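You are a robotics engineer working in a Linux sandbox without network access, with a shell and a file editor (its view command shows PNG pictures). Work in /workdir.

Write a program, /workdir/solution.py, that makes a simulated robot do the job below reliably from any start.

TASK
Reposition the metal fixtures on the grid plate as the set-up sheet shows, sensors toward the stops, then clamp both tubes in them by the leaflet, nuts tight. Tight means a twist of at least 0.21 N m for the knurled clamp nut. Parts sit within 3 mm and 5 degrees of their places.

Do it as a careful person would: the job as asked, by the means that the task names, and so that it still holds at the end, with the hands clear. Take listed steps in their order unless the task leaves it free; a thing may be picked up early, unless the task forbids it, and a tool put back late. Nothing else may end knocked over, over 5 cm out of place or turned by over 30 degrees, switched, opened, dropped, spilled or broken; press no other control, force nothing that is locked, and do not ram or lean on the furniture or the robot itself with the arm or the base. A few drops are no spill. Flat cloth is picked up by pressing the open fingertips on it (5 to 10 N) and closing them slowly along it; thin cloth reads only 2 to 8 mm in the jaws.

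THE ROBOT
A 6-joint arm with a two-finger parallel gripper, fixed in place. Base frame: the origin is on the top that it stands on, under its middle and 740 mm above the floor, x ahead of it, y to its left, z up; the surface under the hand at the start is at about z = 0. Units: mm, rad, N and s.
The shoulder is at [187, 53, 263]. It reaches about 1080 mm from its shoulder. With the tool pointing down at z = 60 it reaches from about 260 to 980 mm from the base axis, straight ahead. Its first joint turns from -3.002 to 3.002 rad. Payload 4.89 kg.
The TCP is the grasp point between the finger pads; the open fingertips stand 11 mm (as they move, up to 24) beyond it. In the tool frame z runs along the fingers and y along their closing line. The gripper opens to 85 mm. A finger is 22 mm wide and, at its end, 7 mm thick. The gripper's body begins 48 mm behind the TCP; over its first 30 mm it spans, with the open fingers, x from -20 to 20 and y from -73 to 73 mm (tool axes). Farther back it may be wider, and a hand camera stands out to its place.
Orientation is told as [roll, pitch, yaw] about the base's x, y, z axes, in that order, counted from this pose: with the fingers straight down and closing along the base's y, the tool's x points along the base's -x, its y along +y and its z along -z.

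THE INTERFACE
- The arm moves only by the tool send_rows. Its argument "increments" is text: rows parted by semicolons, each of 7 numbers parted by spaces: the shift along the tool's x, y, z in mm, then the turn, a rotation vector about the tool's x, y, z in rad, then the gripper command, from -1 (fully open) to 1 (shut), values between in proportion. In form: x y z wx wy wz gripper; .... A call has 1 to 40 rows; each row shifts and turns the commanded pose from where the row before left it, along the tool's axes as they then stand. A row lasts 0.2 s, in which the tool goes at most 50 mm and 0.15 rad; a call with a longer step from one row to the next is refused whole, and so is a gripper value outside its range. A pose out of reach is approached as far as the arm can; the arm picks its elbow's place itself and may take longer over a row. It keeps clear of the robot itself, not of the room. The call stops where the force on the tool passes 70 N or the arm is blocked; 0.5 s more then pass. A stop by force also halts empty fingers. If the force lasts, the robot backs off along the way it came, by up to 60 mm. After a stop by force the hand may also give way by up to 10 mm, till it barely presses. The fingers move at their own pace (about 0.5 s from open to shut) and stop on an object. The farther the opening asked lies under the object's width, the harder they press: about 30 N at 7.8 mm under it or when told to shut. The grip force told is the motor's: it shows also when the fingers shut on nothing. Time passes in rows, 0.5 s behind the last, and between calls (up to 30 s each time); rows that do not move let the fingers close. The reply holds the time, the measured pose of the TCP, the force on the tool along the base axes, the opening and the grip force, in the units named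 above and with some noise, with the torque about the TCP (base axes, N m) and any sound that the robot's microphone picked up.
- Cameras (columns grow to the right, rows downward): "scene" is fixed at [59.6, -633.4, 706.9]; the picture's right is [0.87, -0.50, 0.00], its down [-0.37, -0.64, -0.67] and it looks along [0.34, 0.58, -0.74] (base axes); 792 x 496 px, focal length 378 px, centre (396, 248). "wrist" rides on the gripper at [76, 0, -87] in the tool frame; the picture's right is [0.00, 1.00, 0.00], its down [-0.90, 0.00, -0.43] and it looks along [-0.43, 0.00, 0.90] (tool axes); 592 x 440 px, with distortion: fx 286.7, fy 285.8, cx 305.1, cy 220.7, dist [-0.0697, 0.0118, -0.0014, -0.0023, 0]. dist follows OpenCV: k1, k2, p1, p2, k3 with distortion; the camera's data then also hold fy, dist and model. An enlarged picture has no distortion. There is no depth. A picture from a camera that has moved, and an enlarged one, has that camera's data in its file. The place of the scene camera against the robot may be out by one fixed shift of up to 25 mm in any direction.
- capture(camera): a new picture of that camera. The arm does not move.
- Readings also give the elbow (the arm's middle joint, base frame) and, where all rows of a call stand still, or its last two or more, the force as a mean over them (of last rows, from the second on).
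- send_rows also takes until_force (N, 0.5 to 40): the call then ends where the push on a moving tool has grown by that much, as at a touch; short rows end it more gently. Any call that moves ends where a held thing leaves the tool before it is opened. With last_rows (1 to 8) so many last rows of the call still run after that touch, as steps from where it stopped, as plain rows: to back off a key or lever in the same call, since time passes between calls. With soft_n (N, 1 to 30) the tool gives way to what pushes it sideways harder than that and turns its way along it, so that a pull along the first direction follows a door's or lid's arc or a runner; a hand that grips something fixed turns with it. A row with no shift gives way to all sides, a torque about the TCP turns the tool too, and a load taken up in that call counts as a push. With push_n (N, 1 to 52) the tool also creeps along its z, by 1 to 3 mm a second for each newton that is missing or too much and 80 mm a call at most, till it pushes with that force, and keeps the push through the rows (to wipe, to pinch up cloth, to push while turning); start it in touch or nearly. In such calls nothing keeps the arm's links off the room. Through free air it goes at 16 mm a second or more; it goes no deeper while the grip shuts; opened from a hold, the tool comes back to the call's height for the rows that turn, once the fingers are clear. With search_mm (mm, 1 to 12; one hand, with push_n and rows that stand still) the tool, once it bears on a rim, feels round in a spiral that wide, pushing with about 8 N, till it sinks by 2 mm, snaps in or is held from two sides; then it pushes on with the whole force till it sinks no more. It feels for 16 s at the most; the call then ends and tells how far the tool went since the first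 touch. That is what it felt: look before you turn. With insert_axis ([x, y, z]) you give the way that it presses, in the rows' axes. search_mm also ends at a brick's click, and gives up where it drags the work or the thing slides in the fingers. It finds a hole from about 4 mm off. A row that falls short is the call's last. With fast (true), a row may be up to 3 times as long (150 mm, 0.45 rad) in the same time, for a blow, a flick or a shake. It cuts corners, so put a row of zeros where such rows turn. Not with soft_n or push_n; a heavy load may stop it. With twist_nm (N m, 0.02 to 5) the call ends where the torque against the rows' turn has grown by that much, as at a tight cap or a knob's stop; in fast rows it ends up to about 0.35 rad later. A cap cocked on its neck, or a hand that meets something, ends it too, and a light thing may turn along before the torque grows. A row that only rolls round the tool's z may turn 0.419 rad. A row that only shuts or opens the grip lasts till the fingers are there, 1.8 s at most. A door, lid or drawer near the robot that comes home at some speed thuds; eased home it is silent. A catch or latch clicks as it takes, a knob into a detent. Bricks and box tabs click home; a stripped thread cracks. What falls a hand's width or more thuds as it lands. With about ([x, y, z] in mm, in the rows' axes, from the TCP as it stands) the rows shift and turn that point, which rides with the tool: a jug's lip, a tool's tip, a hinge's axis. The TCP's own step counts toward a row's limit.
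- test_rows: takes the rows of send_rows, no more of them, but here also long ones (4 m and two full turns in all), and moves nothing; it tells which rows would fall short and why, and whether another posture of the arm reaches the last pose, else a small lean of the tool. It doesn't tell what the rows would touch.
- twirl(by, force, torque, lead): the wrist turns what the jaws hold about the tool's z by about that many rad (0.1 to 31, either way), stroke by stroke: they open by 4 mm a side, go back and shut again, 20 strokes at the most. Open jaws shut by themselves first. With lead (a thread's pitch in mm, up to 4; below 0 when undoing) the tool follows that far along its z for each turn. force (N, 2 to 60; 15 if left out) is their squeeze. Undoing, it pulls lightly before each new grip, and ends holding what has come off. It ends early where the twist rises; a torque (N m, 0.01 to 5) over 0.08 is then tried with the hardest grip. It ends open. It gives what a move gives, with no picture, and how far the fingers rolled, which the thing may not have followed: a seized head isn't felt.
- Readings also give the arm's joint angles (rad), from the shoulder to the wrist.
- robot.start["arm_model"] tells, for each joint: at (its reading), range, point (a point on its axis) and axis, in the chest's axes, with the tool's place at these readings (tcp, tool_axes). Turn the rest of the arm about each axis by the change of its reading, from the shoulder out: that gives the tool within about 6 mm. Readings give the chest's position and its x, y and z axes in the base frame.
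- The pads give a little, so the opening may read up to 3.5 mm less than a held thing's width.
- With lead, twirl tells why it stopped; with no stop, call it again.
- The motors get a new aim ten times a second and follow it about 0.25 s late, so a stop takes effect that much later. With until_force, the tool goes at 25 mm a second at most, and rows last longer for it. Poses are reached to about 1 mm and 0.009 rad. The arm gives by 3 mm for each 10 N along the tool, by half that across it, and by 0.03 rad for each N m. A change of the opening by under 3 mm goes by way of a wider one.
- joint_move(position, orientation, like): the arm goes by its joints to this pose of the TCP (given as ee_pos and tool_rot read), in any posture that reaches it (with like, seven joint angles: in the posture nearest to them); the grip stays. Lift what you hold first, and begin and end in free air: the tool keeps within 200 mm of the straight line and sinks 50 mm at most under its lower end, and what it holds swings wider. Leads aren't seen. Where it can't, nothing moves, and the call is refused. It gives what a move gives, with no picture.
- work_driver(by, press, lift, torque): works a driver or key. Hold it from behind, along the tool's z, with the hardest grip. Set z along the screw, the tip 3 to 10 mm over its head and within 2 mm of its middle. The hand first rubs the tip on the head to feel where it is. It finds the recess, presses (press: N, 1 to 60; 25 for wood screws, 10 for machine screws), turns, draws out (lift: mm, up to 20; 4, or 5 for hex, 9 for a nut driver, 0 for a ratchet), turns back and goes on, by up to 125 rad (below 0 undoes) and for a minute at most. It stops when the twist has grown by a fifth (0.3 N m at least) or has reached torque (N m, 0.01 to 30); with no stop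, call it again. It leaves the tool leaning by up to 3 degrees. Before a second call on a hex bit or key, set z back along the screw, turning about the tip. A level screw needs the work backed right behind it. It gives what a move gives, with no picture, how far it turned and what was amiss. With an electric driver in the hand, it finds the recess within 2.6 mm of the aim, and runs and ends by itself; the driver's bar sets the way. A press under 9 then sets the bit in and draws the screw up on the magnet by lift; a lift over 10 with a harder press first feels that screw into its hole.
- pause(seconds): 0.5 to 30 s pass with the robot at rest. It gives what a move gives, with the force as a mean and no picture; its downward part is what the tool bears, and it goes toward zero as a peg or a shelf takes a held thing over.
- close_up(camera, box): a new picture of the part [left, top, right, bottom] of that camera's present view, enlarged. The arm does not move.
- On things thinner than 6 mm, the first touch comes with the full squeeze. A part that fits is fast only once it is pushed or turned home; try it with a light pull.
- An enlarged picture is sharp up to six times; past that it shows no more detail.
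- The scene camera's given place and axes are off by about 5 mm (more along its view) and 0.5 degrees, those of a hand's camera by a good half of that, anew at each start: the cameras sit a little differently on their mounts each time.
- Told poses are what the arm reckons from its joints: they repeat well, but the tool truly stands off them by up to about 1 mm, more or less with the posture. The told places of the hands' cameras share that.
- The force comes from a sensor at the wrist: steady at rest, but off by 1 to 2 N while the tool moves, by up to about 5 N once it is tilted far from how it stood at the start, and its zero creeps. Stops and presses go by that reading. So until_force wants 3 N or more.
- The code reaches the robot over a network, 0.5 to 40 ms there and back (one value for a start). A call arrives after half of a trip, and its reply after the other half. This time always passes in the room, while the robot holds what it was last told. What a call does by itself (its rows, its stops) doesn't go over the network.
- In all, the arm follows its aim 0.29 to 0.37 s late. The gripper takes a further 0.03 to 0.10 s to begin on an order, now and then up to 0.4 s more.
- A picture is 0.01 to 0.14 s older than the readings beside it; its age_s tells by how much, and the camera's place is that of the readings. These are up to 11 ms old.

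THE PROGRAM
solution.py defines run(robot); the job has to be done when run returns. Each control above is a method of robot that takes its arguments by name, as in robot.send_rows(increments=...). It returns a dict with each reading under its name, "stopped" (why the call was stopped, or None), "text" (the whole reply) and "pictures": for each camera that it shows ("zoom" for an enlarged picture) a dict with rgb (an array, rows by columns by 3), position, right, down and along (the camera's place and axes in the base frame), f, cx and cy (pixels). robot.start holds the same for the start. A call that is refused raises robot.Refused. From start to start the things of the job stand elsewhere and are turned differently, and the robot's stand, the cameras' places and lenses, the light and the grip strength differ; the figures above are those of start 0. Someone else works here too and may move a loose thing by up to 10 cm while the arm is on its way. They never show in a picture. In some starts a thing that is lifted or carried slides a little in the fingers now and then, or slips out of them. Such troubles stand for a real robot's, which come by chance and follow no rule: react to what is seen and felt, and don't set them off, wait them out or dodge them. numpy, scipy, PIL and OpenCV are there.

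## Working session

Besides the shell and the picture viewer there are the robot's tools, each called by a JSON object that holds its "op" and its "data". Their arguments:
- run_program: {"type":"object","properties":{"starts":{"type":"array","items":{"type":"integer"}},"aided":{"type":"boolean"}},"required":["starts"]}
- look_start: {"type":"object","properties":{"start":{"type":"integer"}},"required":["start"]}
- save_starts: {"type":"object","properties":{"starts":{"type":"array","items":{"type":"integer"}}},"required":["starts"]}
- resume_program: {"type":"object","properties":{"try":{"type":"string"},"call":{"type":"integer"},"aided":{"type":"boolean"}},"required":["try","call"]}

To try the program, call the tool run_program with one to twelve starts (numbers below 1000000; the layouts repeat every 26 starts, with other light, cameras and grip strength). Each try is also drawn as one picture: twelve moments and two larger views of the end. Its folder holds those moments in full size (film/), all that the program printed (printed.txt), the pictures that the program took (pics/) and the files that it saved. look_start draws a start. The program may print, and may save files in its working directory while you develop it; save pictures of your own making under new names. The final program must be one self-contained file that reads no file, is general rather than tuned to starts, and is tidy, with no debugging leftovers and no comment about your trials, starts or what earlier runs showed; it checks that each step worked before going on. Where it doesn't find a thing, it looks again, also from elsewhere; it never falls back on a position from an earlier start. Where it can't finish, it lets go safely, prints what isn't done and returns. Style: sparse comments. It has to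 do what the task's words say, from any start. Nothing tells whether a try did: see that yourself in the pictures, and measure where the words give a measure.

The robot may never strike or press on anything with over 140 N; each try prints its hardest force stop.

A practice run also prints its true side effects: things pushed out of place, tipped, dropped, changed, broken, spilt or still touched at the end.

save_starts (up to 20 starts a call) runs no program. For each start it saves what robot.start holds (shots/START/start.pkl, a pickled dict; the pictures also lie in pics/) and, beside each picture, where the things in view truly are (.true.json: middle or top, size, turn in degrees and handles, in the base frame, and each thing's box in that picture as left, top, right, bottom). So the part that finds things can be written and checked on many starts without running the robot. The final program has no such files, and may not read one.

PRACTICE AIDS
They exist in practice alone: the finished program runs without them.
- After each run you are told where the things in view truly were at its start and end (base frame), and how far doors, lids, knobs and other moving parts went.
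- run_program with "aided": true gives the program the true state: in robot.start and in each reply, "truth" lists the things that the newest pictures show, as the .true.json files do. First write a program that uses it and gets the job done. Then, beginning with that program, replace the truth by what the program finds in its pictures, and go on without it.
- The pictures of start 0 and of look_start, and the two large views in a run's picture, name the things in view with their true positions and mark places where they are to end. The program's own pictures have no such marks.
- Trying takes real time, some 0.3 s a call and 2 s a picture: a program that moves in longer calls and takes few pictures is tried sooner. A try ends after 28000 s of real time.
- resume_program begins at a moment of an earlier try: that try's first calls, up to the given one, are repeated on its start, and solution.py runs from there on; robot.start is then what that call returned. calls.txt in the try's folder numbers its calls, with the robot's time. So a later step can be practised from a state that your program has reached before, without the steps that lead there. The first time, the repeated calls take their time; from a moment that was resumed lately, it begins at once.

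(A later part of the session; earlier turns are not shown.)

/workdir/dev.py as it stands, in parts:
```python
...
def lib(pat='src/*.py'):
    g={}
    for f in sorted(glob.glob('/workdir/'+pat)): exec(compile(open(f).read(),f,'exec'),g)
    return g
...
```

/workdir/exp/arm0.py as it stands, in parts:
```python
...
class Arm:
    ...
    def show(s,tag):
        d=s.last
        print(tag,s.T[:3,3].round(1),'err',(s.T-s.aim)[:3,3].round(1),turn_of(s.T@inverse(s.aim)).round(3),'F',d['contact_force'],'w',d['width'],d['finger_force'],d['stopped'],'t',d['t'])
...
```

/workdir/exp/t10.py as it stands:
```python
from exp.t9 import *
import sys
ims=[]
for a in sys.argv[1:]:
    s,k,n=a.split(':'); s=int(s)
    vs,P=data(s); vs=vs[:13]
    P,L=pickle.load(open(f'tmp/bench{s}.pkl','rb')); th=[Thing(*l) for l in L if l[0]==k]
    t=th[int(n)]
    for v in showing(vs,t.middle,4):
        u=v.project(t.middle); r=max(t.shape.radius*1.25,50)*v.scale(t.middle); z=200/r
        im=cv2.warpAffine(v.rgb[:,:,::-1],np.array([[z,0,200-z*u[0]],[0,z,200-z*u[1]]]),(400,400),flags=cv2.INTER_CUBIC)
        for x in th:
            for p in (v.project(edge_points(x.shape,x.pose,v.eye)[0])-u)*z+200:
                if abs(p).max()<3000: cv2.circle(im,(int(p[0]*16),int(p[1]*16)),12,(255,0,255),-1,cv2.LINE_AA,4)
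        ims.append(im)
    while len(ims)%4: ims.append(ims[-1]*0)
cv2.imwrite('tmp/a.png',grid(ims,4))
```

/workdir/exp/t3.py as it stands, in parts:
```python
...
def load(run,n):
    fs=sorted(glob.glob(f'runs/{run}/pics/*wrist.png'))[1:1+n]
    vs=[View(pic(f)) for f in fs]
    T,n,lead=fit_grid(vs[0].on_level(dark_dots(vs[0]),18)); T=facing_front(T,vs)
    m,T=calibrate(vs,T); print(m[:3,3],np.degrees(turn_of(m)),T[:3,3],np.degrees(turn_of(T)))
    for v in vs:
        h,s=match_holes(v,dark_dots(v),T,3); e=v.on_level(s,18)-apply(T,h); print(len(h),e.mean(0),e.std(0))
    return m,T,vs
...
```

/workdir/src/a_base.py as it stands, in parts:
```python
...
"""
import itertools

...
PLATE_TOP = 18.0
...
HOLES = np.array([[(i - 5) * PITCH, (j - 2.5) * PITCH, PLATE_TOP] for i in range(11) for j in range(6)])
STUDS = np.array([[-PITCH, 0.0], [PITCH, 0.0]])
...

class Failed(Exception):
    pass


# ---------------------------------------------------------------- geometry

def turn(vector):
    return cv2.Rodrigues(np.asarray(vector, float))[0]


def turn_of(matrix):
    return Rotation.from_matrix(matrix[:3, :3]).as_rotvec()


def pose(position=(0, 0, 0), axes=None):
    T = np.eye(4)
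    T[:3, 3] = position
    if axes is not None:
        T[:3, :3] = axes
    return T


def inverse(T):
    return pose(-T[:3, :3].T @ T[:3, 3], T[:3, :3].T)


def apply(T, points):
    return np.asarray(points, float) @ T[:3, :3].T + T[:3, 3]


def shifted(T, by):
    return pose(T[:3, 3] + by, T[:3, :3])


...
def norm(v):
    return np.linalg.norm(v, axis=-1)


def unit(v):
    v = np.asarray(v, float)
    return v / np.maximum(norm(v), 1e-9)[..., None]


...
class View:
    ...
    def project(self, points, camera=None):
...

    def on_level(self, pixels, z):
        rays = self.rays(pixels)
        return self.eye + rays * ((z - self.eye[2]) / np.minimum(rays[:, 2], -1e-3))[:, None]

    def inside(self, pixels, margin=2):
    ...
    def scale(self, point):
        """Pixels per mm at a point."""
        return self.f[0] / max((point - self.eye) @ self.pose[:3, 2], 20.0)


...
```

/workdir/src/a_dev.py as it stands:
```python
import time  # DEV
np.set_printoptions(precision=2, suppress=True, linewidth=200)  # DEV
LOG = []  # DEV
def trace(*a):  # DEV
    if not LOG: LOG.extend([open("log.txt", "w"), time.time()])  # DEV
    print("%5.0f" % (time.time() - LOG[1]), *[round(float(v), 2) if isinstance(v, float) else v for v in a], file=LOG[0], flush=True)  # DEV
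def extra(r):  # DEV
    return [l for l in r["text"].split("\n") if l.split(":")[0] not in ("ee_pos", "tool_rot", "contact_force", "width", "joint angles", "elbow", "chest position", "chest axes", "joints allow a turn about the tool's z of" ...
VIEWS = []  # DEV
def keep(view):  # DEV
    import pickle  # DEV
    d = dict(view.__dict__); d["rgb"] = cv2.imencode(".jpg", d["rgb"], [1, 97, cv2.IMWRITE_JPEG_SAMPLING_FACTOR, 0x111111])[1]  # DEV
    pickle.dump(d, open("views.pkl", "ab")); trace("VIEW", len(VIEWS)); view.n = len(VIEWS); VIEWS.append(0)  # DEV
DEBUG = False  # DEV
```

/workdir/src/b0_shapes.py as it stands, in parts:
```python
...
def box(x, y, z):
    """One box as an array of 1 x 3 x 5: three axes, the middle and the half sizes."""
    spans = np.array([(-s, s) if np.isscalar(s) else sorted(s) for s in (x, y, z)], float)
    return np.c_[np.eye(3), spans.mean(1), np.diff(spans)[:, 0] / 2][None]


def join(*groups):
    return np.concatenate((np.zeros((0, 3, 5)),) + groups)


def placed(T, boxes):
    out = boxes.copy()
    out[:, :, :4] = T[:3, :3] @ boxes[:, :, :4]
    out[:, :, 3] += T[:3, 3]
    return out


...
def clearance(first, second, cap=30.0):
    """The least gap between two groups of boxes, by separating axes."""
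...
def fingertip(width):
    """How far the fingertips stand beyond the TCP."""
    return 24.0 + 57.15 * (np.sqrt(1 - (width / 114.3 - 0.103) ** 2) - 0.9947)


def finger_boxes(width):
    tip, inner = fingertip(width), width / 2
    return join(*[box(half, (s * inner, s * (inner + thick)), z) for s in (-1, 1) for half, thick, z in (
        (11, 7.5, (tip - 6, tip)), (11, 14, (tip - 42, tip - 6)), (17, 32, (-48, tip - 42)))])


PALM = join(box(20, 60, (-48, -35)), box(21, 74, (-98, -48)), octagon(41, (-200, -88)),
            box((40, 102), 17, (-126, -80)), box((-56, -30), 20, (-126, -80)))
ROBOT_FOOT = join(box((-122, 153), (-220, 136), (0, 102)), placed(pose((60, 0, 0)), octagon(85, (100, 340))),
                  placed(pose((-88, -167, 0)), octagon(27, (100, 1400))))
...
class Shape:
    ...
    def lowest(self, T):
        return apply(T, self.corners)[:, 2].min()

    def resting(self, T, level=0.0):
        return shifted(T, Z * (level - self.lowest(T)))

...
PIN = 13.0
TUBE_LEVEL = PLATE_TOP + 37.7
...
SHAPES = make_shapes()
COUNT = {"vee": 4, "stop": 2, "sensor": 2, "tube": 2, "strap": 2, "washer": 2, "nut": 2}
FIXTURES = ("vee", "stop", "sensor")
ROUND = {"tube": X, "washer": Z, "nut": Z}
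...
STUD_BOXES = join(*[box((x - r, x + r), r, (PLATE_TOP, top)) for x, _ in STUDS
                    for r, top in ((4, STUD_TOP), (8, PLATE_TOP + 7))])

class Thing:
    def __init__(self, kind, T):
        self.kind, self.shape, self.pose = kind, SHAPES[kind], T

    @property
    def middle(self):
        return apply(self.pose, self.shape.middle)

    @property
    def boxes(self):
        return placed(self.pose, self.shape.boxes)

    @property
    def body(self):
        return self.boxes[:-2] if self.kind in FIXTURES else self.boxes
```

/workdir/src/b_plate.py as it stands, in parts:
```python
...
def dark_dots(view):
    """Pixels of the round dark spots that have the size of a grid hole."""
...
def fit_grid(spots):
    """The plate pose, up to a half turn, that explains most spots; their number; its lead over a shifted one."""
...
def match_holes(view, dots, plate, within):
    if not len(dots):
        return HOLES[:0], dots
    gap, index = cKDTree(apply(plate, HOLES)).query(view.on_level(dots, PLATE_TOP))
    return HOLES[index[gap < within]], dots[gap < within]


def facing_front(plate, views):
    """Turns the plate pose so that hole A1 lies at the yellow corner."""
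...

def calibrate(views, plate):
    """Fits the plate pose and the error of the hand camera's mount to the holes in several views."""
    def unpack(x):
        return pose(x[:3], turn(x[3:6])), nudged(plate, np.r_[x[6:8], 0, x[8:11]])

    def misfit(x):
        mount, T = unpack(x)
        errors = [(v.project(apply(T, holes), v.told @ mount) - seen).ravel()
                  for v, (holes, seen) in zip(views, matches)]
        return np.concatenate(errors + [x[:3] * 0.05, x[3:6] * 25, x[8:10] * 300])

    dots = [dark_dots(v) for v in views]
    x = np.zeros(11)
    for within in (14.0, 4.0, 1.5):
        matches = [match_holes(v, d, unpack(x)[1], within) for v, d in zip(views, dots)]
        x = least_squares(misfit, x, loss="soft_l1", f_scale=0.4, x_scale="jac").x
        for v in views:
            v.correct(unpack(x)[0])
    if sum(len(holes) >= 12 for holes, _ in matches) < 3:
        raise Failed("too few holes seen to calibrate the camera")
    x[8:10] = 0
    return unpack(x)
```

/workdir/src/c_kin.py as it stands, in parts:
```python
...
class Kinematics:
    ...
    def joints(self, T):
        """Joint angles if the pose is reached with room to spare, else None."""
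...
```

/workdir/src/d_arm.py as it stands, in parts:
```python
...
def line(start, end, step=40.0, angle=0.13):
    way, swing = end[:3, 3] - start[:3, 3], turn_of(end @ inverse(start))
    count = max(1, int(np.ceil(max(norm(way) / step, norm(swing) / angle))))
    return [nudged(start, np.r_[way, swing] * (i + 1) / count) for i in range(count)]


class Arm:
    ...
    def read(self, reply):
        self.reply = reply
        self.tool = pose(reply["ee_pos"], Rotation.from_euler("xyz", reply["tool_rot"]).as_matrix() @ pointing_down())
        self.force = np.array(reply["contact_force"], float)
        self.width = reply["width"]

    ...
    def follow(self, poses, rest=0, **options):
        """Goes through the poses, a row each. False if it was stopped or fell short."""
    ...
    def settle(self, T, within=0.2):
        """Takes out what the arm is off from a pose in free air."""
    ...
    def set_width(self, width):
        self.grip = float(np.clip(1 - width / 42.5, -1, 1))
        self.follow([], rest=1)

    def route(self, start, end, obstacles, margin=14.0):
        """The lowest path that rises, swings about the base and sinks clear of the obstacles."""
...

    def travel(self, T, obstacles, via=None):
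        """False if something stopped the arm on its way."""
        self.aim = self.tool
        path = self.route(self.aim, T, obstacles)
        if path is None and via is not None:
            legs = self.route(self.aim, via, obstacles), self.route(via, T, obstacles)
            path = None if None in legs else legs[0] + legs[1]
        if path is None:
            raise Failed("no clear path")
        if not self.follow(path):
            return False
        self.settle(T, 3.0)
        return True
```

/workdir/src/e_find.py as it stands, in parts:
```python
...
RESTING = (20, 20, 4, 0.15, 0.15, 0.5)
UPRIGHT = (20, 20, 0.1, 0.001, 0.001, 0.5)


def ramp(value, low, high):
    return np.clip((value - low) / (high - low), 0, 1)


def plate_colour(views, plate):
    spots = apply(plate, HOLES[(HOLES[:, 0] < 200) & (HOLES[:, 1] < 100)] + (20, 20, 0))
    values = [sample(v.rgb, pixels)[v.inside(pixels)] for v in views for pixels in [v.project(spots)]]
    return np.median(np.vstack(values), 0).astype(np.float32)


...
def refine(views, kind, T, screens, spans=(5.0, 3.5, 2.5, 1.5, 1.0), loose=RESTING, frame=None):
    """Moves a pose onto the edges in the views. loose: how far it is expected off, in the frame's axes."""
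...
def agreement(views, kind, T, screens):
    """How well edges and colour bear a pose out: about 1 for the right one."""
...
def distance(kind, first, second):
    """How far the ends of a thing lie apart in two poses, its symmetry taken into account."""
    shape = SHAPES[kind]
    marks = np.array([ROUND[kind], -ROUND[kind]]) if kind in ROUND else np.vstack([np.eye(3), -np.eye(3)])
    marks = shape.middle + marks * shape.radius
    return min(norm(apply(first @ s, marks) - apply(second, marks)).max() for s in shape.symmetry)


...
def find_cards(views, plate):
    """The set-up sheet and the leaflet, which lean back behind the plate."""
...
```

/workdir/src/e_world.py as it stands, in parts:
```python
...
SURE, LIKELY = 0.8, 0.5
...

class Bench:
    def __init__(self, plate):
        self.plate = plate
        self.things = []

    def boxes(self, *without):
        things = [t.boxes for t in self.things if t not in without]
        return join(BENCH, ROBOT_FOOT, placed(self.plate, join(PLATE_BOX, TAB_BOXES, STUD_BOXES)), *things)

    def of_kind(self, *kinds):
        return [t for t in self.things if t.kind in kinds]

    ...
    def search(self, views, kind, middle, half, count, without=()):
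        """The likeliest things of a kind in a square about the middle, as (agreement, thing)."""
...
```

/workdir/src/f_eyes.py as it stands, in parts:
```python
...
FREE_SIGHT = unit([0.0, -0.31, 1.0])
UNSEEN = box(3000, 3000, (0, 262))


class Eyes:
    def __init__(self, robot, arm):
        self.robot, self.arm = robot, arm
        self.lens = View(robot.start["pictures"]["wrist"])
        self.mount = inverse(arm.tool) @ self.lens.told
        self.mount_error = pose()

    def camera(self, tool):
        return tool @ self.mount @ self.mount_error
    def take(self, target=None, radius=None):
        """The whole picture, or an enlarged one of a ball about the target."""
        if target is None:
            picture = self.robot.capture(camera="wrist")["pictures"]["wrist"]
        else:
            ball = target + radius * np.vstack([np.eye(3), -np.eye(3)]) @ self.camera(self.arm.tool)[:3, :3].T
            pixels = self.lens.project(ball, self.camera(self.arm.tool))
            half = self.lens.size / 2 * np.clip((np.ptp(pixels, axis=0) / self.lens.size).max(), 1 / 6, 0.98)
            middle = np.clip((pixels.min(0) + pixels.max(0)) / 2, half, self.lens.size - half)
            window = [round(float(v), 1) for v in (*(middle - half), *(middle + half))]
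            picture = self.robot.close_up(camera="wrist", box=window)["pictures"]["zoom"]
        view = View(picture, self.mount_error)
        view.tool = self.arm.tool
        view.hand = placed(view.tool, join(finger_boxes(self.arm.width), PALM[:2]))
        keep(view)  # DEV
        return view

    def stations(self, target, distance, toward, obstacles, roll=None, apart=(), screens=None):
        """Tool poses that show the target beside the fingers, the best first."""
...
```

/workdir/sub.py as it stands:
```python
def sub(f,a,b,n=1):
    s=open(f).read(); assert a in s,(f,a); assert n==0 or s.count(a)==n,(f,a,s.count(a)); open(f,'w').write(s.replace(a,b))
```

```bash
cd /workdir
cat > src/g_plan.py <<'E'
# ---------------------------------------------------------------- choosing grasps

# closing axis, width, point between the pads, how far the fingertips may pass it, drawback
GRIPS = {
    "vee": [(X, 20, (0, 0, 16), (10, 6, 0), 0.0), (Y, 52, (0, 0, 18), (12, 8, 4, 0), 0.3)],
    "stop": [(X, 20, (0, 0, 44), (12, 8, 4, 0), 0.0), (Y, 30, (0, 0, 44), (12, 8, 4, 0), 0.15),
             (Y, 30, (0, 0, 31), (8, 4, 0), 0.0), (Y, 30, (0, 0, 56), (8, 4), 0.6)],
    "sensor": [(Y, 30, (0, 0, 44), (12, 8, 4, 0), 0.15), (Y, 30, (0, 0, 31), (8, 4, 0), 0.1),
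               (X, 20, (0, 0, 54), (5, 0), 0.9)],
    "tube": [(Y, 25, (x, 0, 0), (10, 5), abs(x) / 50) for x in (0, -15, 15, -40, 40)],
    "strap": [(X, 22, (0, y, 6), (11, 4), abs(y) / 40) for y in (0, -15, 15, -30, 30, -45, 45)],
    "washer": [(Y, 24, (0, 0, 0), (2.8,), 0.0)] + [(Y, 24, (x, 0, 0), (1, 0, -1), 0.6) for x in (-6, 6)],
    "nut": [(Y, 32, (0, 0, 13.5), (9, 5), 0.0)],
}
STEEPEST = {"tube": 0.4, "strap": 0.4, "washer": 0.1, "nut": 0.03}
HOVER = 65.0


class Grasp:
    def __init__(self, tool, width, cost):
        self.tool, self.width, self.cost = tool, width, cost


@functools.lru_cache(None)
def grasps(kind):
    """Poses of the tool in a part's frame."""
    found = []
    for axis, width, point, depths, drawback in GRIPS[kind]:
        hand = join(finger_boxes(width + 5), PALM)
        for angle, side, depth in itertools.product(np.radians(np.arange(0, 360, 7.5)), (1, -1), depths):
            along = turn(axis * angle) @ -Z
            T = pose(point + along * (depth - fingertip(width)), np.c_[np.cross(axis * side, along), axis * side, along])
            if clearance(placed(T, hand), SHAPES[kind].boxes, 3.0) > 1.5:
                found.append(Grasp(T, width, drawback + 0.03 * (12 - depth)))
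    return found


@functools.lru_cache(None)
def variants(kind):
    """The turns that leave a part looking the same."""
    spins = [pose(axes=turn(ROUND[kind] * k * np.pi / 12)) for k in range(24)] if kind in ROUND else [pose()]
    return np.array([spin @ s for spin in spins for s in SHAPES[kind].symmetry])


def tilt(tools):
    return np.arccos(np.clip(-tools[..., 2, 2], -1, 1))


class Move:
    def __init__(self, grasp, turned, end):
        self.grasp, self.turned, self.end = grasp, turned, end
        self.final = False


class Planner:
    """Plans the next move of one thing, with the others as obstacles."""

    def __init__(self, arm, bench, thing):
        self.arm, self.bench, self.thing = arm, bench, thing
        self.obstacles = bench.boxes(thing)

    def room(self, T, width, opening):
        fingers = placed(T, join(finger_boxes(opening), finger_boxes(width)[::3]))
        return min(clearance(fingers, self.obstacles, 6.0), clearance(self.arm.boxes(T)[6:], self.obstacles, 12.0) - 6)

    def best_tool(self, tools, width, bound=np.inf, steepest=1.1):
        """The cost and index of the best tool pose that is in reach and has room."""
        rated = []
        costs = tilt(tools) * (0.6 + tilt(tools)) + 3 * np.abs(tools[:, 2, 1])
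        for i in np.flatnonzero((tilt(tools) < steepest) & (np.abs(tools[:, 2, 1]) < 0.5) & (costs < bound)):
            q = self.arm.reach.joints(tools[i])
            if q is not None and self.arm.reach.joints(shifted(tools[i], Z * (HOVER + 30))) is not None:
                rated.append((costs[i] + 0.02 * abs(q[5]) + 0.3 * ramp(abs(q[5]), 2.7, 3.0) + 0.4 * ramp(q[2], 0.45, 0.2), i))
        best = bound, None
        for cost, i in sorted(rated):
            if cost >= best[0]:
                break
            if self.room(tools[i], width, width + 6) > 0.7:
                cost += 0.7 * ramp(self.room(shifted(tools[i], Z * 5), width, width + 6), 5, 0.7)
                best = min(best, (cost, i), key=lambda item: item[0])
        return best

    def transfer(self, start, ends, steepest=1.1):
        """The best single move from a pose to one of the ends, if there is any."""
        turns = variants(self.thing.kind)
        starts, ends = start @ turns, np.concatenate([end @ turns for end in ends])
        options = []
        for grasp in grasps(self.thing.kind):
            first, last = tilt(starts @ grasp.tool).min(), tilt(ends @ grasp.tool).min()
            if first < 1.1 and last < steepest:
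                options.append((grasp.cost + last * (0.6 + last), first * (0.6 + first), grasp))
        bound, move = np.inf, None
        for later, sooner, grasp in sorted(options, key=lambda item: item[0] + item[1]):
            if later + sooner >= bound - 0.1:
                break
            pick_cost, i = self.best_tool(starts @ grasp.tool, grasp.width, bound - later)
            if i is not None:
                put_cost, j = self.best_tool(ends @ grasp.tool, grasp.width, bound - grasp.cost - pick_cost, steepest)
                if j is not None:
                    bound, move = grasp.cost + pick_cost + put_cost, Move(grasp, turns[i], ends[j])
        return move

    def stopovers(self, rest):
        """Free places to set the thing down for a new grip; an upright fixture goes into spare holes."""
        plate, shape = self.bench.plate, self.thing.shape
        others = join(placed(plate, STUD_BOXES), *[t.boxes for t in self.bench.things if t is not self.thing])
        if rest is shape.rests[0] and self.thing.kind in FIXTURES:
            places = [pose((x, -100, PLATE_TOP), turn(Z * np.pi / 2)) for x in (-180, -20, 20, 180)]
            places += [pose((x, y, PLATE_TOP)) for x in (-200, 200) for y in (-80, 0)]
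            yaws, count = (0, np.pi), 4
            rest = pose()
        else:
            places = [pose((x, y, 0)) for y in (-230, -280, -330) for x in (0, -60, 60, -120, 120, 180)]
            yaws, count = np.arange(8) * np.pi / 4, 1
            rest = shifted(rest, -apply(rest, shape.middle) * (1, 1, 0))
        places.sort(key=lambda T: -round(clearance(placed(plate @ T @ rest, shape.boxes), others, 90.0)))
        return [plate @ T @ pose(axes=turn(Z * yaw)) @ rest for T in places[:count] for yaw in yaws]

    def next_move(self, goal):
        start, rests = self.thing.pose, self.thing.shape.rests
        move = self.transfer(start, [goal], STEEPEST.get(self.thing.kind, 1.1))
        if move:
            move.final = True
            return move
        upright = self.stopovers(rests[0])
        move = self.transfer(start, upright)
        for rest in sorted(rests[1:], key=lambda T: -((start @ variants(self.thing.kind))[:, 2, :3] @ T[2, :3]).max()):
            if move is None:
                useful = [T for T in self.stopovers(rest) if self.transfer(T, upright)]
                move = self.transfer(start, useful) if useful else None
        return move


E
cat > /tmp/e.py <<'E'
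from sub import sub
sub('src/a_base.py','import itertools','import functools\nimport itertools')
sub('src/a_base.py','''class Failed(Exception):
    pass
''','''class Failed(Exception):
    """The job can't go on."""


class Mishap(Failed):
    """A step went wrong and may be tried again."""
''')
sub('src/e_world.py','''class Bench:''','''def settle_down(thing):
    """Lays a thing exactly on the surface that it seems to rest on. False if it leans on something."""
    shape, T = thing.shape, thing.pose
    if thing.kind in ROUND and abs(T[2, :3] @ ROUND[thing.kind]) < 0.995:
        axis = ROUND[thing.kind]
        T = thing.pose = T @ pose(axes=turn(axis * np.arctan2(-T[2, 1], T[2, :3] @ np.cross(axis, Y))))
    up = max((rest[2, :3] @ s[:3, :3] for rest in shape.rests for s in variants(thing.kind)), key=lambda u: u @ T[2, :3])
    lean = np.cross(T[:3, :3] @ up, Z)
    axes = turn(lean) @ T[:3, :3]
    T = pose(thing.middle - axes @ shape.middle, axes)
    levels = [0.0, PLATE_TOP] + [PLATE_TOP - PIN] * bool(thing.kind in FIXTURES and up[2] > 0.99)
    level = min(levels, key=lambda z: abs(z - shape.lowest(T)))
    if norm(lean) * shape.radius > 3.0 or abs(level - shape.lowest(T)) > 3.0:
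        return False
    thing.pose = shape.resting(T, level)
    return True


class Bench:''')
sub('src/b0_shapes.py','''

class Thing:''','''
# The places on the set-up sheet, in the leaflet's order, and how far each part slides down to its seat.
LAYOUT = {
    "vee": [pose((x, y, PLATE_TOP)) for y in (-40, 40) for x in (-80, 80)],
    "stop": [pose((-120, y, PLATE_TOP)) for y in (40, -40)],
    "sensor": [pose((120, y, PLATE_TOP), turn(Z * np.pi)) for y in (40, -40)],
    "tube": [pose((-8.6, y, TUBE_LEVEL)) for y in (40, -40)],
    "strap": [pose((x, y, TUBE_LEVEL + 12.5)) for x, y in STUDS],
    "washer": [pose((x, y, TUBE_LEVEL + 28.5)) for x, y in STUDS],
    "nut": [pose((x, y, TUBE_LEVEL + 32.5)) for x, y in STUDS],
}
ENTRY = {"vee": PIN, "stop": PIN, "sensor": PIN, "tube": 37.0, "strap": 41.0, "washer": 29.0, "nut": 21.0}


class Thing:''')
E
./py /tmp/e.py
cat > exp/t12.py <<'E'
from dev import *
import sys,time
G=lib(); globals().update(G)
from exp.t8 import S
class R: pass
for s in [int(a) for a in sys.argv[1:]] or S:
    r=R(); r.start=pickle.load(open(f'shots/{s}/start.pkl','rb')); arm=Arm(r)
    P,L=pickle.load(open(f'tmp/bench{s}.pkl','rb')); B=Bench(P); B.things=[Thing(*l) for l in L]; o=[]; done=[]; t00=time.time()
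    for t in B.things:
        if t.kind in COUNT and not settle_down(t): o.append('leans:'+t.kind)
    for k in LAYOUT:
        for g in LAYOUT[k]:
            g=P@g; t=min([x for x in B.of_kind(k) if x not in done],key=lambda x:norm(x.middle-g[:3,3])); done.append(t)
            for n in range(4):
                t0=time.time(); p=Planner(arm,B,t); m=p.next_move(g)
                if m is None: o.append(f'{k}:NONE@{apply(inverse(P),t.middle).round()} {time.time()-t0:.0f}s'); t.pose=g; break
                a=t.pose@m.turned@m.grasp.tool; b=m.end@m.grasp.tool; w=m.grasp.width; rm=p.room(shifted(a,Z*5),w,w+6)
                if tilt(a)>.05 or not m.final or m.grasp.cost>.3 or rm<3: o.append(f'{k}:w{w} c{m.grasp.cost:.1f} {np.degrees(tilt(a)):.0f}>{np.degrees(tilt(b)):.0f} r{rm:.0f}'+('' if m.final else ' via')+f' {time.time()-t0:.0f}s')
                t.pose=m.end
                if m.final: break
    print(s,'%.0fs'%(time.time()-t00),' | '.join(o),flush=True)
E
./py exp/t12.py
```

```text
1 7s stop:w30 c0.1 0>0 r6 via 2s | stop:w30 c0.4 45>45 r6 0s | stop:w30 c0.1 0>0 r6 via 2s | stop:w30 c0.4 45>45 r6 via 0s | tube:w25 c0.1 8>7 r6 0s | tube:w25 c0.1 15>15 r6 0s
2 4s leans:stop | leans:tube | leans:tube | leans:strap | stop:w30 c0.2 4>0 r6 via 2s | stop:w30 c0.4 52>38 r6 0s | tube:w25 c0.2 16>7 r6 1s | tube:w25 c0.2 19>15 r6 0s | strap:w22 c1.0 3>0 r5 0s
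3 1s vee:w52 c0.3 7>8 r6 0s | sensor:w20 c1.3 22>23 r6 0s | tube:w25 c0.1 8>7 r6 0s | tube:w25 c0.1 8>7 r6 0s | strap:w22 c0.2 15>15 r6 0s
4 1s sensor:w30 c0.1 4>60 r6 0s | sensor:w30 c0.1 7>8 r6 0s | tube:w25 c0.1 7>7 r6 0s | tube:w25 c0.1 15>15 r6 0s
5 3s leans:stop | stop:w30 c0.4 8>8 r4 via 2s | stop:w30 c0.4 45>45 r6 via 0s | tube:w25 c0.1 7>7 r6 0s | tube:w25 c0.1 15>15 r6 0s | strap:w22 c0.2 23>22 r6 0s
10 1s tube:w25 c0.1 8>7 r6 0s | tube:w25 c0.2 17>7 r6 0s | washer:w24 c1.0 15>15 r6 via 0s
12 3s stop:w30 c0.5 30>30 r6 via 2s | stop:w30 c0.4 45>45 r5 0s | tube:w25 c0.4 0>0 r5 0s | tube:w25 c0.1 15>15 r6 0s | strap:w22 c0.0 8>8 r6 0s
17 3s leans:sensor | sensor:w30 c0.2 16>19 r6 via 0s | sensor:w30 c0.1 34>30 r6 0s | tube:w25 c0.1 7>7 r6 0s | tube:w25 c0.1 8>7 r6 0s | strap:NONE@[135. 142.  10.] 2s | strap:w22 c0.2 15>15 r6 0s
19 5s leans:tube | stop:w30 c0.2 8>7 r6 via 2s | stop:w30 c0.4 45>45 r6 via 0s | sensor:w30 c0.2 3>3 r6 via 1s | sensor:w30 c0.5 57>23 r-1 0s | tube:w25 c0.1 8>7 r6 0s | tube:w25 c0.2 17>7 r6 0s | strap:w22 c0.0 7>8 r6 0s | washer:w24 c0.9 0>0 r3 1s
20 1s sensor:w30 c0.3 7>8 r6 0s | tube:w25 c0.1 8>7 r6 0s | tube:w25 c0.2 15>15 r6 0s
22 1s sensor:w30 c0.1 7>8 r6 0s | sensor:w30 c0.1 15>15 r6 0s | tube:w25 c0.1 8>7 r6 0s | tube:w25 c0.1 15>15 r6 0s
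25 2s vee:w52 c0.4 0>0 r6 via 1s | vee:w52 c0.7 45>45 r6 0s | sensor:w30 c0.1 34>30 r6 0s | tube:w25 c0.1 7>7 r6 0s | tube:w25 c0.1 15>15 r6 0s | strap:w22 c0.0 8>8 r6 0s
```

```bash
cd /workdir && cat > src/h_look.py <<'E'
# ---------------------------------------------------------------- looking round

SURVEY = [(-370, 50), (-190, 70), (0, 70), (200, 70), (400, 70), (400, -170), (200, -170), (0, -170), (-200, -170)]
WIDER_SURVEY = [(-400, -60), (-300, 120), (-100, 140), (100, 140), (300, 140), (480, 0), (480, -260), (300, -300),
                (300, -60), (100, -60), (100, -300), (-100, -300), (-100, -60)]
SEARCH_ORDER = ("stop", "sensor", "nut", "vee", "strap", "tube", "washer")


class Scout:
    """Takes the hand camera about and keeps the bench's record up to date."""

    def __init__(self, robot, arm):
        self.robot, self.arm = robot, arm
        self.eyes = Eyes(robot, arm)
        self.bench = None

    def look(self, target, distance, radius=None, toward=Z, unseen=UNSEEN, **wishes):
        """A list with the view of a target, or an empty one if no station can be reached."""
        obstacles = join(unseen, self.bench.boxes() if self.bench else ROBOT_FOOT)
        for T in itertools.islice(self.eyes.stations(target, distance, toward, obstacles, **wishes), 6):
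            try:
                self.arm.travel(T, obstacles)
                return [self.eyes.take(target, radius)]
            except Mishap:
                continue
        return []

    def find_plate(self):
        views = [View(p) for p in self.robot.start["pictures"].values()]
        fits = [fit_grid(v.on_level(dots, PLATE_TOP)) for v in views for dots in [dark_dots(v)]]
        for angle in (-0.6, 0.0, -1.2, 0.6, 1.2):
            if max(count for _, count, _ in fits) < 12:
                fits += [fit_grid(v.on_level(dark_dots(v), PLATE_TOP)) for v in self.look(turn(Z * angle) @ X * 560, 480)]
        plate = max(fits, key=lambda fit: fit[1] + 3 * fit[2])[0]
        views = []
        for _ in range(3):
            if plate is None:
                break
            for roll, x, y in ((-2.2, -130, 50), (-0.7, 130, 50), (0.8, 130, -50), (2.3, -130, -50)):
                views += self.look(apply(plate, (x, y, PLATE_TOP)), 420, roll=roll)
            plate, _, lead = fit_grid(np.vstack([HOLES[:0]] + [v.on_level(dark_dots(v), PLATE_TOP) for v in views]))
            if lead >= 2:
                self.eyes.mount_error, plate = calibrate(views, plate)
                self.bench = Bench(facing_front(plate, views))
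                self.eyes.grey = plate_colour(views, plate)
                trace("plate", self.bench.plate[:3, 3], np.degrees(turn_of(self.bench.plate)), self.eyes.mount_error[:3, 3], self.eyes.grey)  # DEV
                for view in views:
                    view.grey = self.eyes.grey
                return views
        raise Failed("the grid plate is not found")

    def sweep(self, spots):
        return [view for x, y in spots for view in self.look(apply(self.bench.plate, (x, y, 10)), 470, 196)]

    def survey(self):
        views = self.find_plate() + self.sweep(SURVEY)
        bench = self.bench
        bench.things += find_cards(views, bench.plate)
        self.take_stock(views, ("rack",) + SEARCH_ORDER)
        if any(len(bench.of_kind(kind)) < COUNT[kind] for kind in COUNT):
            self.take_stock(self.sweep(WIDER_SURVEY) + views, SEARCH_ORDER)

    def take_stock(self, views, kinds, middle=None, half=680):
        """Adds the things that are missing from the record and that the views show."""
        bench = self.bench
        for kind in kinds:
            missing = COUNT.get(kind, 1) - len(bench.of_kind(kind))
            if missing:
                for score, thing in bench.search(views, kind, bench.plate[:3, 3] if middle is None else middle, half, missing):
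                    trace("found", kind, score, apply(inverse(bench.plate), thing.middle), thing.pose[2, :3])  # DEV
                    if score > LIKELY:
                        thing.steady = settle_down(thing)
                        bench.things.append(thing)

    def find_again(self, kind, near=None):
        """Searches for a missing thing, first about where it was last."""
        views = []
        if near is not None:
            near = near * (1, 1, 0) + Z * 20
            for _ in range(3):
                views += self.look(near, 380, 160, unseen=UNSEEN_PARTS, apart=[v.eye for v in views])
            self.take_stock(views, [kind], near, 170)
        for spots in (SURVEY, WIDER_SURVEY):
            if len(self.bench.of_kind(kind)) < COUNT[kind]:
                views += self.sweep(spots)
                self.take_stock(views, [kind])

    def confirm(self, thing, views, loose):
        """Measures a thing anew; false if it is no longer about there."""
        others = self.bench.boxes(thing)
        T = refine(views, thing.kind, thing.pose, others, loose=loose)
        score = agreement(views, thing.kind, T, others)
        trace("confirm", thing.kind, [v.n for v in views], score, apply(T, thing.shape.middle) - thing.middle, np.degrees(turn_of(T @ inverse(thing.pose))))  # DEV
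        note(views, thing.kind, thing.pose, T, others)  # DEV
        if score > LIKELY:
            thing.pose = T
        return score > LIKELY

    def inspect(self, thing, views):
        """Measures a thing from one more side."""
        target = thing.middle
        screens = apply(thing.pose, thing.shape.points[::8]) + Z * 3, self.bench.boxes(thing)
        views = views + self.look(target, 170 + 1.2 * thing.shape.radius, thing.shape.radius + 15, unseen=join(),
                                  apart=[v.eye for v in views], screens=screens)
        found = self.confirm(thing, views, RESTING)
        thing.steady = settle_down(thing)
        return found


E
cat > src/i_job.py <<'E'
# ---------------------------------------------------------------- the job

THREAD_PITCH = 1.25
TIGHT = 0.35


class Job:
    def __init__(self, robot):
        self.robot = robot
        self.arm = Arm(robot)
        self.scout = Scout(robot, self.arm)
        self.eyes = self.scout.eyes
        self.done = []

    @property
    def bench(self):
        return self.scout.bench

    def run(self):
        self.scout.survey()
        for kind, places in LAYOUT.items():
            for place in places:
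                self.install(kind, self.bench.plate @ place)

    def install(self, kind, goal):
        last_seen = None
        for _ in range(10):
            if len(self.bench.of_kind(kind)) < COUNT[kind]:
                self.scout.find_again(kind, last_seen)
            spare = [t for t in self.bench.of_kind(kind) if t not in self.done]
            if not spare:
                raise Failed(f"a {kind} is not found")
            thing = min(spare, key=lambda t: norm(t.middle - goal[:3, 3]))
            trace("=====", kind, apply(inverse(self.bench.plate), goal[:3, 3]), "from", apply(inverse(self.bench.plate), thing.middle), "t", self.arm.reply.get("t"))  # DEV
            try:
                planner, move = self.approach(thing, goal)
                held = self.pick(thing, planner, move)
                self.put(thing, planner, move, held)
                if move.final and distance(kind, thing.pose, goal) < 3.0:
                    self.done.append(thing)
                    return
            except Mishap as mishap:
                print(f"{kind}: {mishap}")
                trace("MISHAP", mishap)  # DEV
                last_seen = self.arm.tool[:3, 3] if len(self.arm.load) else thing.middle
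                self.let_go()
                self.bench.things.remove(thing)
        raise Failed(f"a {kind} could not be put in its place")

    def let_go(self):
        arm = self.arm
        arm.load = join()
        if arm.grip > 0.9:
            arm.set_width(arm.width + 8)
        arm.follow(line(arm.aim, shifted(arm.tool, Z * max(0.0, 150 - arm.tool[2, 3]))))

    def hover(self, T, obstacles, lowest=HOVER):
        """The pose over T in which the open hand is clear of everything."""
        poses = [shifted(T, Z * (lowest + extra)) for extra in (0, 15, 30, 50, 70)]
        poses = poses[:1] + [above for above in poses[1:] if self.arm.reach.joints(above) is not None]
        return max(poses, key=lambda above: clearance(self.arm.boxes(above, 85.0), obstacles, 12.0))

    def approach(self, thing, goal):
        """Brings the open hand over a thing and measures it there."""
        inspected = False
        for _ in range(4):
            planner = Planner(self.arm, self.bench, thing)
            move = planner.next_move(goal)
            if move is None:
                raise Failed(f"there is no room to grip a {thing.kind}")
            planned = thing.pose
            grip = thing.pose @ move.turned @ move.grasp.tool
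            trace("plan w", move.grasp.width, "cost", move.grasp.cost, "tilts", np.degrees(tilt(grip)), np.degrees(tilt(move.end @ move.grasp.tool)), move.final, thing.steady)  # DEV
            self.arm.travel(self.hover(grip, self.bench.boxes(), max(HOVER, 0.94 * thing.shape.radius)), self.bench.boxes())
            views = [self.eyes.take(thing.middle, thing.shape.radius + 15)]
            if not self.scout.confirm(thing, views, LEVELLED if thing.steady or inspected else RESTING):
                raise Mishap("it is not where it was")
            if not (thing.steady or inspected):
                inspected = True
                if not self.scout.inspect(thing, views):
                    raise Mishap("it is not where it was")
            elif distance(thing.kind, planned, thing.pose) < 3.0:
                return planner, move
        raise Mishap("it doesn't keep still")

    def opening(self, planner, T, width):
        return next((width + extra for extra in (18, 13, 9) if planner.room(shifted(T, Z * 5), width, width + extra) > 3),
                    width + 6)

    def pick(self, thing, planner, move):
        """Grips and lifts a thing; returns its pose in the tool's frame."""
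        arm, width = self.arm, move.grasp.width
        thing.pose = thing.pose @ move.turned
        grip = thing.pose @ move.grasp.tool
        arm.set_width(self.opening(planner, grip, width))
        top = apply(thing.pose, thing.shape.corners)[:, 2].max()
        tips = apply(grip, [(x, 0, fingertip(width)) for x in (-11, 11)])[:, 2].min()
        above = shifted(grip, Z * (top - tips + 6))
        arm.glide(above)
        arm.settle(above)
        if not arm.follow(line(arm.aim, shifted(arm.aim, grip[:3, 3] - arm.tool[:3, 3]), 4.0), until_force=8):
            if arm.tool[2, 3] > grip[2, 3] + 1.5:
                raise Mishap("the fingers met something")
        arm.set_width(0)
        if not width - 6 < arm.width < width + 2.5:
            raise Mishap("the grip missed")
        off = inverse(arm.tool) @ grip
        held = pose(off[:3, 3] * (1, 0, 1), turn(turn_of(off) * Y)) @ inverse(move.grasp.tool)
        trace("gripped", arm.width, off[:3, 3], np.degrees(turn_of(off)))  # DEV
        arm.load = placed(held, thing.shape.boxes)
        if not arm.follow(line(arm.aim, shifted(arm.aim, Z * 20), 5.0), until_force=30):
            raise Mishap("it doesn't come free")
        return held

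    def sight(self, thing, held, place):
        """From one picture: how the thing lies in the hand, and how far off the plate is seen."""
        tool = self.arm.tool
        T = tool @ held
        view = self.eyes.take(apply(T, thing.shape.middle) - Z * 20, 80 if thing.kind in FIXTURES else None)
        others = self.bench.boxes(thing)
        side = unit(tool[:3, 1] * (1, 1, 0))
        frame = pose(axes=np.c_[np.cross(side, Z), side, Z])
        seen = refine([view], thing.kind, T, others, loose=(0.7, 0.5, 2.0, 0.005, 0.05, 0.01), frame=frame)
        score = agreement([view], thing.kind, seen, others)
        shift = plate_shift(view, self.bench.plate)
        trace("in hand", view.n, score, (apply(seen, thing.shape.middle) - apply(T, thing.shape.middle)) @ frame[:3, :3], np.degrees(turn_of(seen @ inverse(T))) @ frame[:3, :3], "plate", shift @ frame[:3, :3])  # DEV
        note([view], thing.kind, T, seen, others)  # DEV
        return inverse(tool) @ seen if score > LIKELY else held, shift

    def put(self, thing, planner, move, held):
        arm, kind = self.arm, thing.kind
        seated = move.final or thing.shape.lowest(move.end) > 1
        entry = ENTRY[kind] if seated else 0.0
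        arm.travel(shifted(move.end, Z * (entry + 14)) @ inverse(held), planner.obstacles)
        held, shift = self.sight(thing, held, move.end)
        target = shifted(move.end, shift) @ inverse(held)
        arm.settle(shifted(target, Z * (entry + 5)))
        depth = entry if kind == "nut" else 0
        arm.follow(line(arm.aim, shifted(arm.aim, target[:3, 3] - arm.tool[:3, 3] + Z * (depth - 4)), 3.0), until_force=8)
        trace("short", (arm.tool - target)[:3, 3], arm.force)  # DEV
        if kind == "nut":
            for _ in range(8):
                arm.read(self.robot.twirl(by=31, force=15, torque=TIGHT, lead=THREAD_PITCH))
                arm.aim = arm.tool
                trace("twirl", (arm.tool - target)[:3, 3], arm.reply["text"], [k for k in arm.reply])  # DEV
                if arm.tool[2, 3] < target[2, 3] + 1.5:
                    break
        arm.load = join()
        arm.set_width(self.opening(planner, target, move.grasp.width))
        thing.pose = move.end
        arm.glide(self.hover(arm.tool, self.bench.boxes(), max(HOVER, 0.94 * thing.shape.radius)))
        arm.set_width(85)
        thing.steady = self.scout.confirm(thing, [self.eyes.take(thing.middle, thing.shape.radius + 15)], LEVELLED)
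        if not thing.steady:
            raise Mishap("it is not where it was put")


def run(robot):
    job = Job(robot)
    try:
        job.run()
    except Failed as failure:
        print("Not finished:", failure)
E
cat > /tmp/e.py <<'E'
from sub import sub
sub('src/g_plan.py','''            if self.room(tools[i], width, width + 6) > 0.7:
                cost += 0.7 * ramp(self.room(shifted(tools[i], Z * 5), width, width + 6), 5, 0.7)
                best = min(best, (cost, i), key=lambda item: item[0])
''','''            aside = self.room(shifted(tools[i], Z * 5), width, width + 6)
            if aside > 0.7 and self.room(tools[i], width, width + 6) > 0.7:
                best = min(best, (cost + 0.7 * ramp(aside, 5, 0.7), i), key=lambda item: item[0])
''')
sub('src/e_find.py','UPRIGHT = (','LEVELLED = (20, 20, 0.15, 0.003, 0.003, 0.5)\nUPRIGHT = (')
s=open('src/e_find.py').read().replace('UPRIGHT = (20, 20, 0.1, 0.001, 0.001, 0.5)\n','').replace('UPRIGHT','LEVELLED'); open('src/e_find.py','w').write(s)
sub('src/e_world.py','UPRIGHT','LEVELLED')
sub('src/b0_shapes.py','''kind, SHAPES[kind], T
''','''kind, SHAPES[kind], T
        self.steady = False
''')
sub('src/d_arm.py','''    def travel(self, T, obstacles, via=None):
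        """False if something stopped the arm on its way."""
        self.aim = self.tool
        path = self.route(self.aim, T, obstacles)
        if path is None and via is not None:
            legs = self.route(self.aim, via, obstacles), self.route(via, T, obstacles)
            path = None if None in legs else legs[0] + legs[1]
        if path is None:
            raise Failed("no clear path")
        if not self.follow(path):
            return False
        self.settle(T, 3.0)
        return True
''','''    def travel(self, T, obstacles):
        self.aim = self.tool
        path = self.route(self.aim, T, obstacles)
        if path is None:
            raise Mishap("there is no clear path")
        if not self.follow(path, rest=2):
            raise Mishap("the move was stopped")
        self.settle(T, 3.0)

    def glide(self, T):
        if not self.follow(line(self.aim, T, 20.0), rest=1):
            raise Mishap("the move was stopped")
''')
sub('src/f_eyes.py','''UNSEEN = box(3000, 3000, (0, 262))
''','''UNSEEN = box(3000, 3000, (0, 262))
UNSEEN_PARTS = box(3000, 3000, (0, 100))
''')
sub('src/f_eyes.py','        if target is None:','        if radius is None:')
sub('src/f_eyes.py','''        self.mount_error = pose()
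''','''        self.mount_error = pose()
        self.grey = None
''')
sub('src/f_eyes.py','''        view.tool = self.arm.tool
        view.hand = placed(view.tool, join(finger_boxes(self.arm.width), PALM[:2]))
''','''        view.grey = self.grey
        view.tool = self.arm.tool  # DEV
        view.hand = placed(self.arm.tool, join(finger_boxes(self.arm.width), PALM[:2]))
''')
sub('src/b_plate.py','''def calibrate(''','''def plate_shift(view, plate):
    """How far the holes in one view lie from where the plate was measured."""
    holes, dots = match_holes(view, dark_dots(view), plate, 3.0)
    if len(holes) < 3:
        return np.zeros(3)

    def misfit(shift):
        return np.r_[(view.project(apply(plate, holes) + shift) - dots).ravel() / view.scale(apply(plate, holes[0])), 0.2 * shift]
    trace("holes", len(holes), np.abs(least_squares(misfit, np.zeros(3), loss="soft_l1", f_scale=0.15).fun).mean())  # DEV
    return least_squares(misfit, np.zeros(3), loss="soft_l1", f_scale=0.15).x


def calibrate(''')
sub('src/a_base.py','''    def on_level(self, pixels, z):
''','''    def on_level(self, pixels, z):
        if not len(pixels):
            return np.zeros((0, 3))
''')
open('src/a_dev.py','a').write('''def note(views, kind, before, after, others):  # DEV
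    import pickle  # DEV
    pickle.dump(([v.n for v in views], kind, before, after, others), open("notes.pkl", "ab"))  # DEV
''')
E
./py /tmp/e.py; cat > build <<'E'
#!/bin/sh
cd /workdir; cat src/*.py > solution.py
[ "$1" = final ] && { grep -v '# DEV$' solution.py > /tmp/s.py; cp /tmp/s.py solution.py; }
python3 -m pyflakes solution.py 2>/dev/null; python3 -c "import solution"; wc -l solution.py
E
chmod +x build; ./build; grep -n "aim = self.tool" src/d_arm.py; sed -n 1,12p runs/008_start1/log.txt | cut -c1-250
```

```text
1550 solution.py
16:        self.aim = self.tool
48:                self.aim = self.tool
55:            self.aim = self.tool
86:        self.aim = self.tool
    0 rows 13 {} [ 583.4 -174.   341.3] [0.25 0.13 0.67] [-0.5 -0.4 -0.4] 85.3 None ['t: 3.7', 'wrist_torque: [0.04, -0.09, 0.01]', 'finger_force: 0.1']
    0 rows 1 {} [ 583.3 -174.2  341.4] [-0.1 -0.2  0.1] [-0.2 -0.6 -0.2] 85.3 None ['t: 4.6', 'mean force: [-0.31, -0.58, -0.19]', 'wrist_torque: [0.07, -0.06, 0.01]', 'finger_force: 0.1']
    2 VIEW 0
    3 rows 9 {} [453.9 -21.1 340.7] [-1.3  -0.87  0.07] [0.6 0.3 1. ] 85.3 None ['t: 7.2', 'wrist_torque: [-0.01, 0.06, 0.01]', 'finger_force: 0.0']
    4 rows 1 {} [454.  -21.2 340.6] [ 0.1 -0.1 -0.1] [0.6 0.2 0.9] 85.3 None ['t: 8.1', 'mean force: [0.52, 0.25, 0.91]', 'wrist_torque: [-0.01, 0.06, 0.0]', 'finger_force: 0.1']
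    5 VIEW 1
    8 rows 13 {} [504.7 -35.9 340.7] [0.34 0.44 0.07] [0.  0.1 0.4] 85.3 None ['t: 11.5', 'wrist_torque: [-0.02, 0.01, 0.0]', 'finger_force: 0.0']
    8 rows 1 {} [504.7 -35.9 340.7] [0. 0. 0.] [ 0.3 -0.1  0.3] 85.3 None ['t: 12.4', 'mean force: [0.17, 0.0, 0.23]', 'wrist_torque: [0.0, 0.05, 0.01]', 'finger_force: 0.2']
   10 VIEW 2
   12 rows 16 {} [ 591.8 -168.1  340.9] [-0.18 -0.38  0.27] [ 0.4 -0.1 -0.9] 85.3 None ['t: 16.5', 'wrist_torque: [0.02, 0.04, 0.0]', 'finger_force: 0.1']
   13 rows 1 {} [ 591.8 -168.   340.9] [0.  0.1 0. ] [ 0.2 -0.2 -0.8] 85.3 None ['t: 17.4', 'mean force: [0.3, -0.16, -0.78]', 'wrist_torque: [0.03, 0.02, -0.01]', 'finger_force: 0.1']
   14 VIEW 3
```

{"op": "run_program", "data": {"starts": [6,11]}}

```text
start 6: the program ran to its end; ended at 1054 s after 404 calls; force stops 0; side effects: none; picture: runs/009_start6/film.png
truly, at the start (base frame, mm): vee fixture middle [275.0, -270.0, 30.0], turned 180.0 degrees; vee fixture middle [275.0, -630.0, 30.0], turned 180.0 degrees; vee fixture middle [355.0, -270.0, 30.0], turned 180.0 degrees; vee fixture middle [355.0, -630.0, 30.0], turned 180.0 degrees; end stop middle [395.0, -270.0, 43.0], turned 180.0 degrees; end stop middle [395.0, -630.0, 43.0], turned 180.0 degrees; sensor post middle [99.0, -305.0, 38.0], turned -13.0 degrees; sensor post middle [89.0, -461.0, 38.0], turned -50.0 degrees; cut tube middle [315.0, -77.0, 31.0], turned 0.0 degrees; cut tube middle [321.0, -128.0, 31.0], turned 0.0 degrees; clamp strap middle [320.0, -766.0, 10.0], turned -13.0 degrees; thick washer middle [364.0, -885.0, 4.0], turned 119.0 degrees; clamp strap middle [-4.0, -592.0, 10.0], turned -15.0 degrees; thick washer middle [67.0, -726.0, 4.0], turned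 30.0 degrees; knurled clamp nut middle [156.0, -721.0, 10.0], turned -26.0 degrees; knurled clamp nut middle [220.0, -759.0, 10.0], turned 41.0 degrees
truly, at the end (base frame, mm): vee fixture middle [255.0, -370.0, 30.0], turned -90.0 degrees; vee fixture middle [255.0, -530.0, 30.0], turned -90.0 degrees; vee fixture middle [335.0, -370.0, 30.0], turned 90.0 degrees; vee fixture middle [335.0, -530.0, 30.0], turned 90.0 degrees; end stop middle [335.0, -330.0, 43.0], turned -90.0 degrees; end stop middle [255.0, -330.0, 43.0], turned -90.0 degrees; sensor post middle [255.0, -565.0, 43.0], turned -90.0 degrees; sensor post middle [335.0, -565.0, 43.0], turned -90.0 degrees; cut tube middle [255.0, -441.0, 55.0], turned -90.0 degrees; cut tube middle [335.0, -444.0, 55.0], turned -90.0 degrees; clamp strap middle [295.0, -490.0, 70.0], turned 90.0 degrees; thick washer middle [295.0, -490.0, 84.0], turned -110.0 degrees; clamp strap middle [295.0, -410.0, 70.0], turned 90.0 degrees; knurled clamp nut middle [295.0, -410.0, 98.0], turned 48.0 degrees; knurled clamp nut middle [295.0, -490.0, 98.0], turned 132.0 degrees; leaflet middle [541.0, -690.0, 133.0], turned -95.0 degrees
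strap: the move was stopped

start 11: the program ran to its end; ended at 734 s after 458 calls; force stops 0; side effects: none; picture: runs/009_start11/film.png
truly, at the start (base frame, mm): vee fixture middle [385.0, 4.0, 30.0], turned -135.0 degrees; vee fixture middle [640.0, -251.0, 30.0], turned -135.0 degrees; vee fixture middle [442.0, 60.0, 30.0], turned -135.0 degrees; vee fixture middle [696.0, -194.0, 30.0], turned -135.0 degrees; end stop middle [470.0, 88.0, 43.0], turned -135.0 degrees; end stop middle [725.0, -166.0, 43.0], turned -135.0 degrees; sensor post middle [312.0, -192.0, 38.0], turned -78.0 degrees; sensor post middle [773.0, -336.0, 38.0], turned 61.0 degrees; cut tube middle [277.0, 168.0, 31.0], turned 45.0 degrees; cut tube middle [317.0, 136.0, 31.0], turned 45.0 degrees; clamp strap middle [856.0, -444.0, 10.0], turned -3.0 degrees; thick washer middle [807.0, -192.0, 4.0], turned -144.0 degrees; clamp strap middle [579.0, -512.0, 10.0], turned 114.0 degrees; thick washer middle [591.0, -379.0, 4.0], turned 177.0 degrees; knurled clamp nut middle [495.0, -394.0, 10.0], turned 60.0 degrees; knurled clamp nut middle [685.0, -444.0, 10.0], turned -162.0 degrees
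truly, at the end (base frame, mm): vee fixture middle [442.0, -81.0, 30.0], turned -45.0 degrees; vee fixture middle [555.0, -195.0, 30.0], turned -45.0 degrees; vee fixture middle [499.0, -25.0, 30.0], turned 135.0 degrees; vee fixture middle [612.0, -138.0, 30.0], turned 135.0 degrees; end stop middle [470.0, 3.0, 43.0], turned -45.0 degrees; end stop middle [414.0, -53.0, 43.0], turned -45.0 degrees; sensor post middle [580.0, -219.0, 43.0], turned -45.0 degrees; sensor post middle [636.0, -162.0, 43.0], turned -45.0 degrees; cut tube middle [493.0, -132.0, 56.0], turned -45.0 degrees; cut tube middle [549.0, -75.0, 56.0], turned -45.0 degrees; clamp strap middle [498.0, -82.0, 83.0], turned -46.0 degrees; thick washer middle [807.0, -192.0, 4.0], turned -144.0 degrees; clamp strap middle [446.0, -149.0, 46.0], turned 136.0 degrees; thick washer middle [591.0, -379.0, 4.0], turned 177.0 degrees; knurled clamp nut middle [495.0, -394.0, 10.0], turned 60.0 degrees; knurled clamp nut middle [685.0, -444.0, 10.0], turned -162.0 degrees
strap: it is not where it was put
strap: it is not where it was put
strap: it is not where it was put
Not finished: a strap is not found
```

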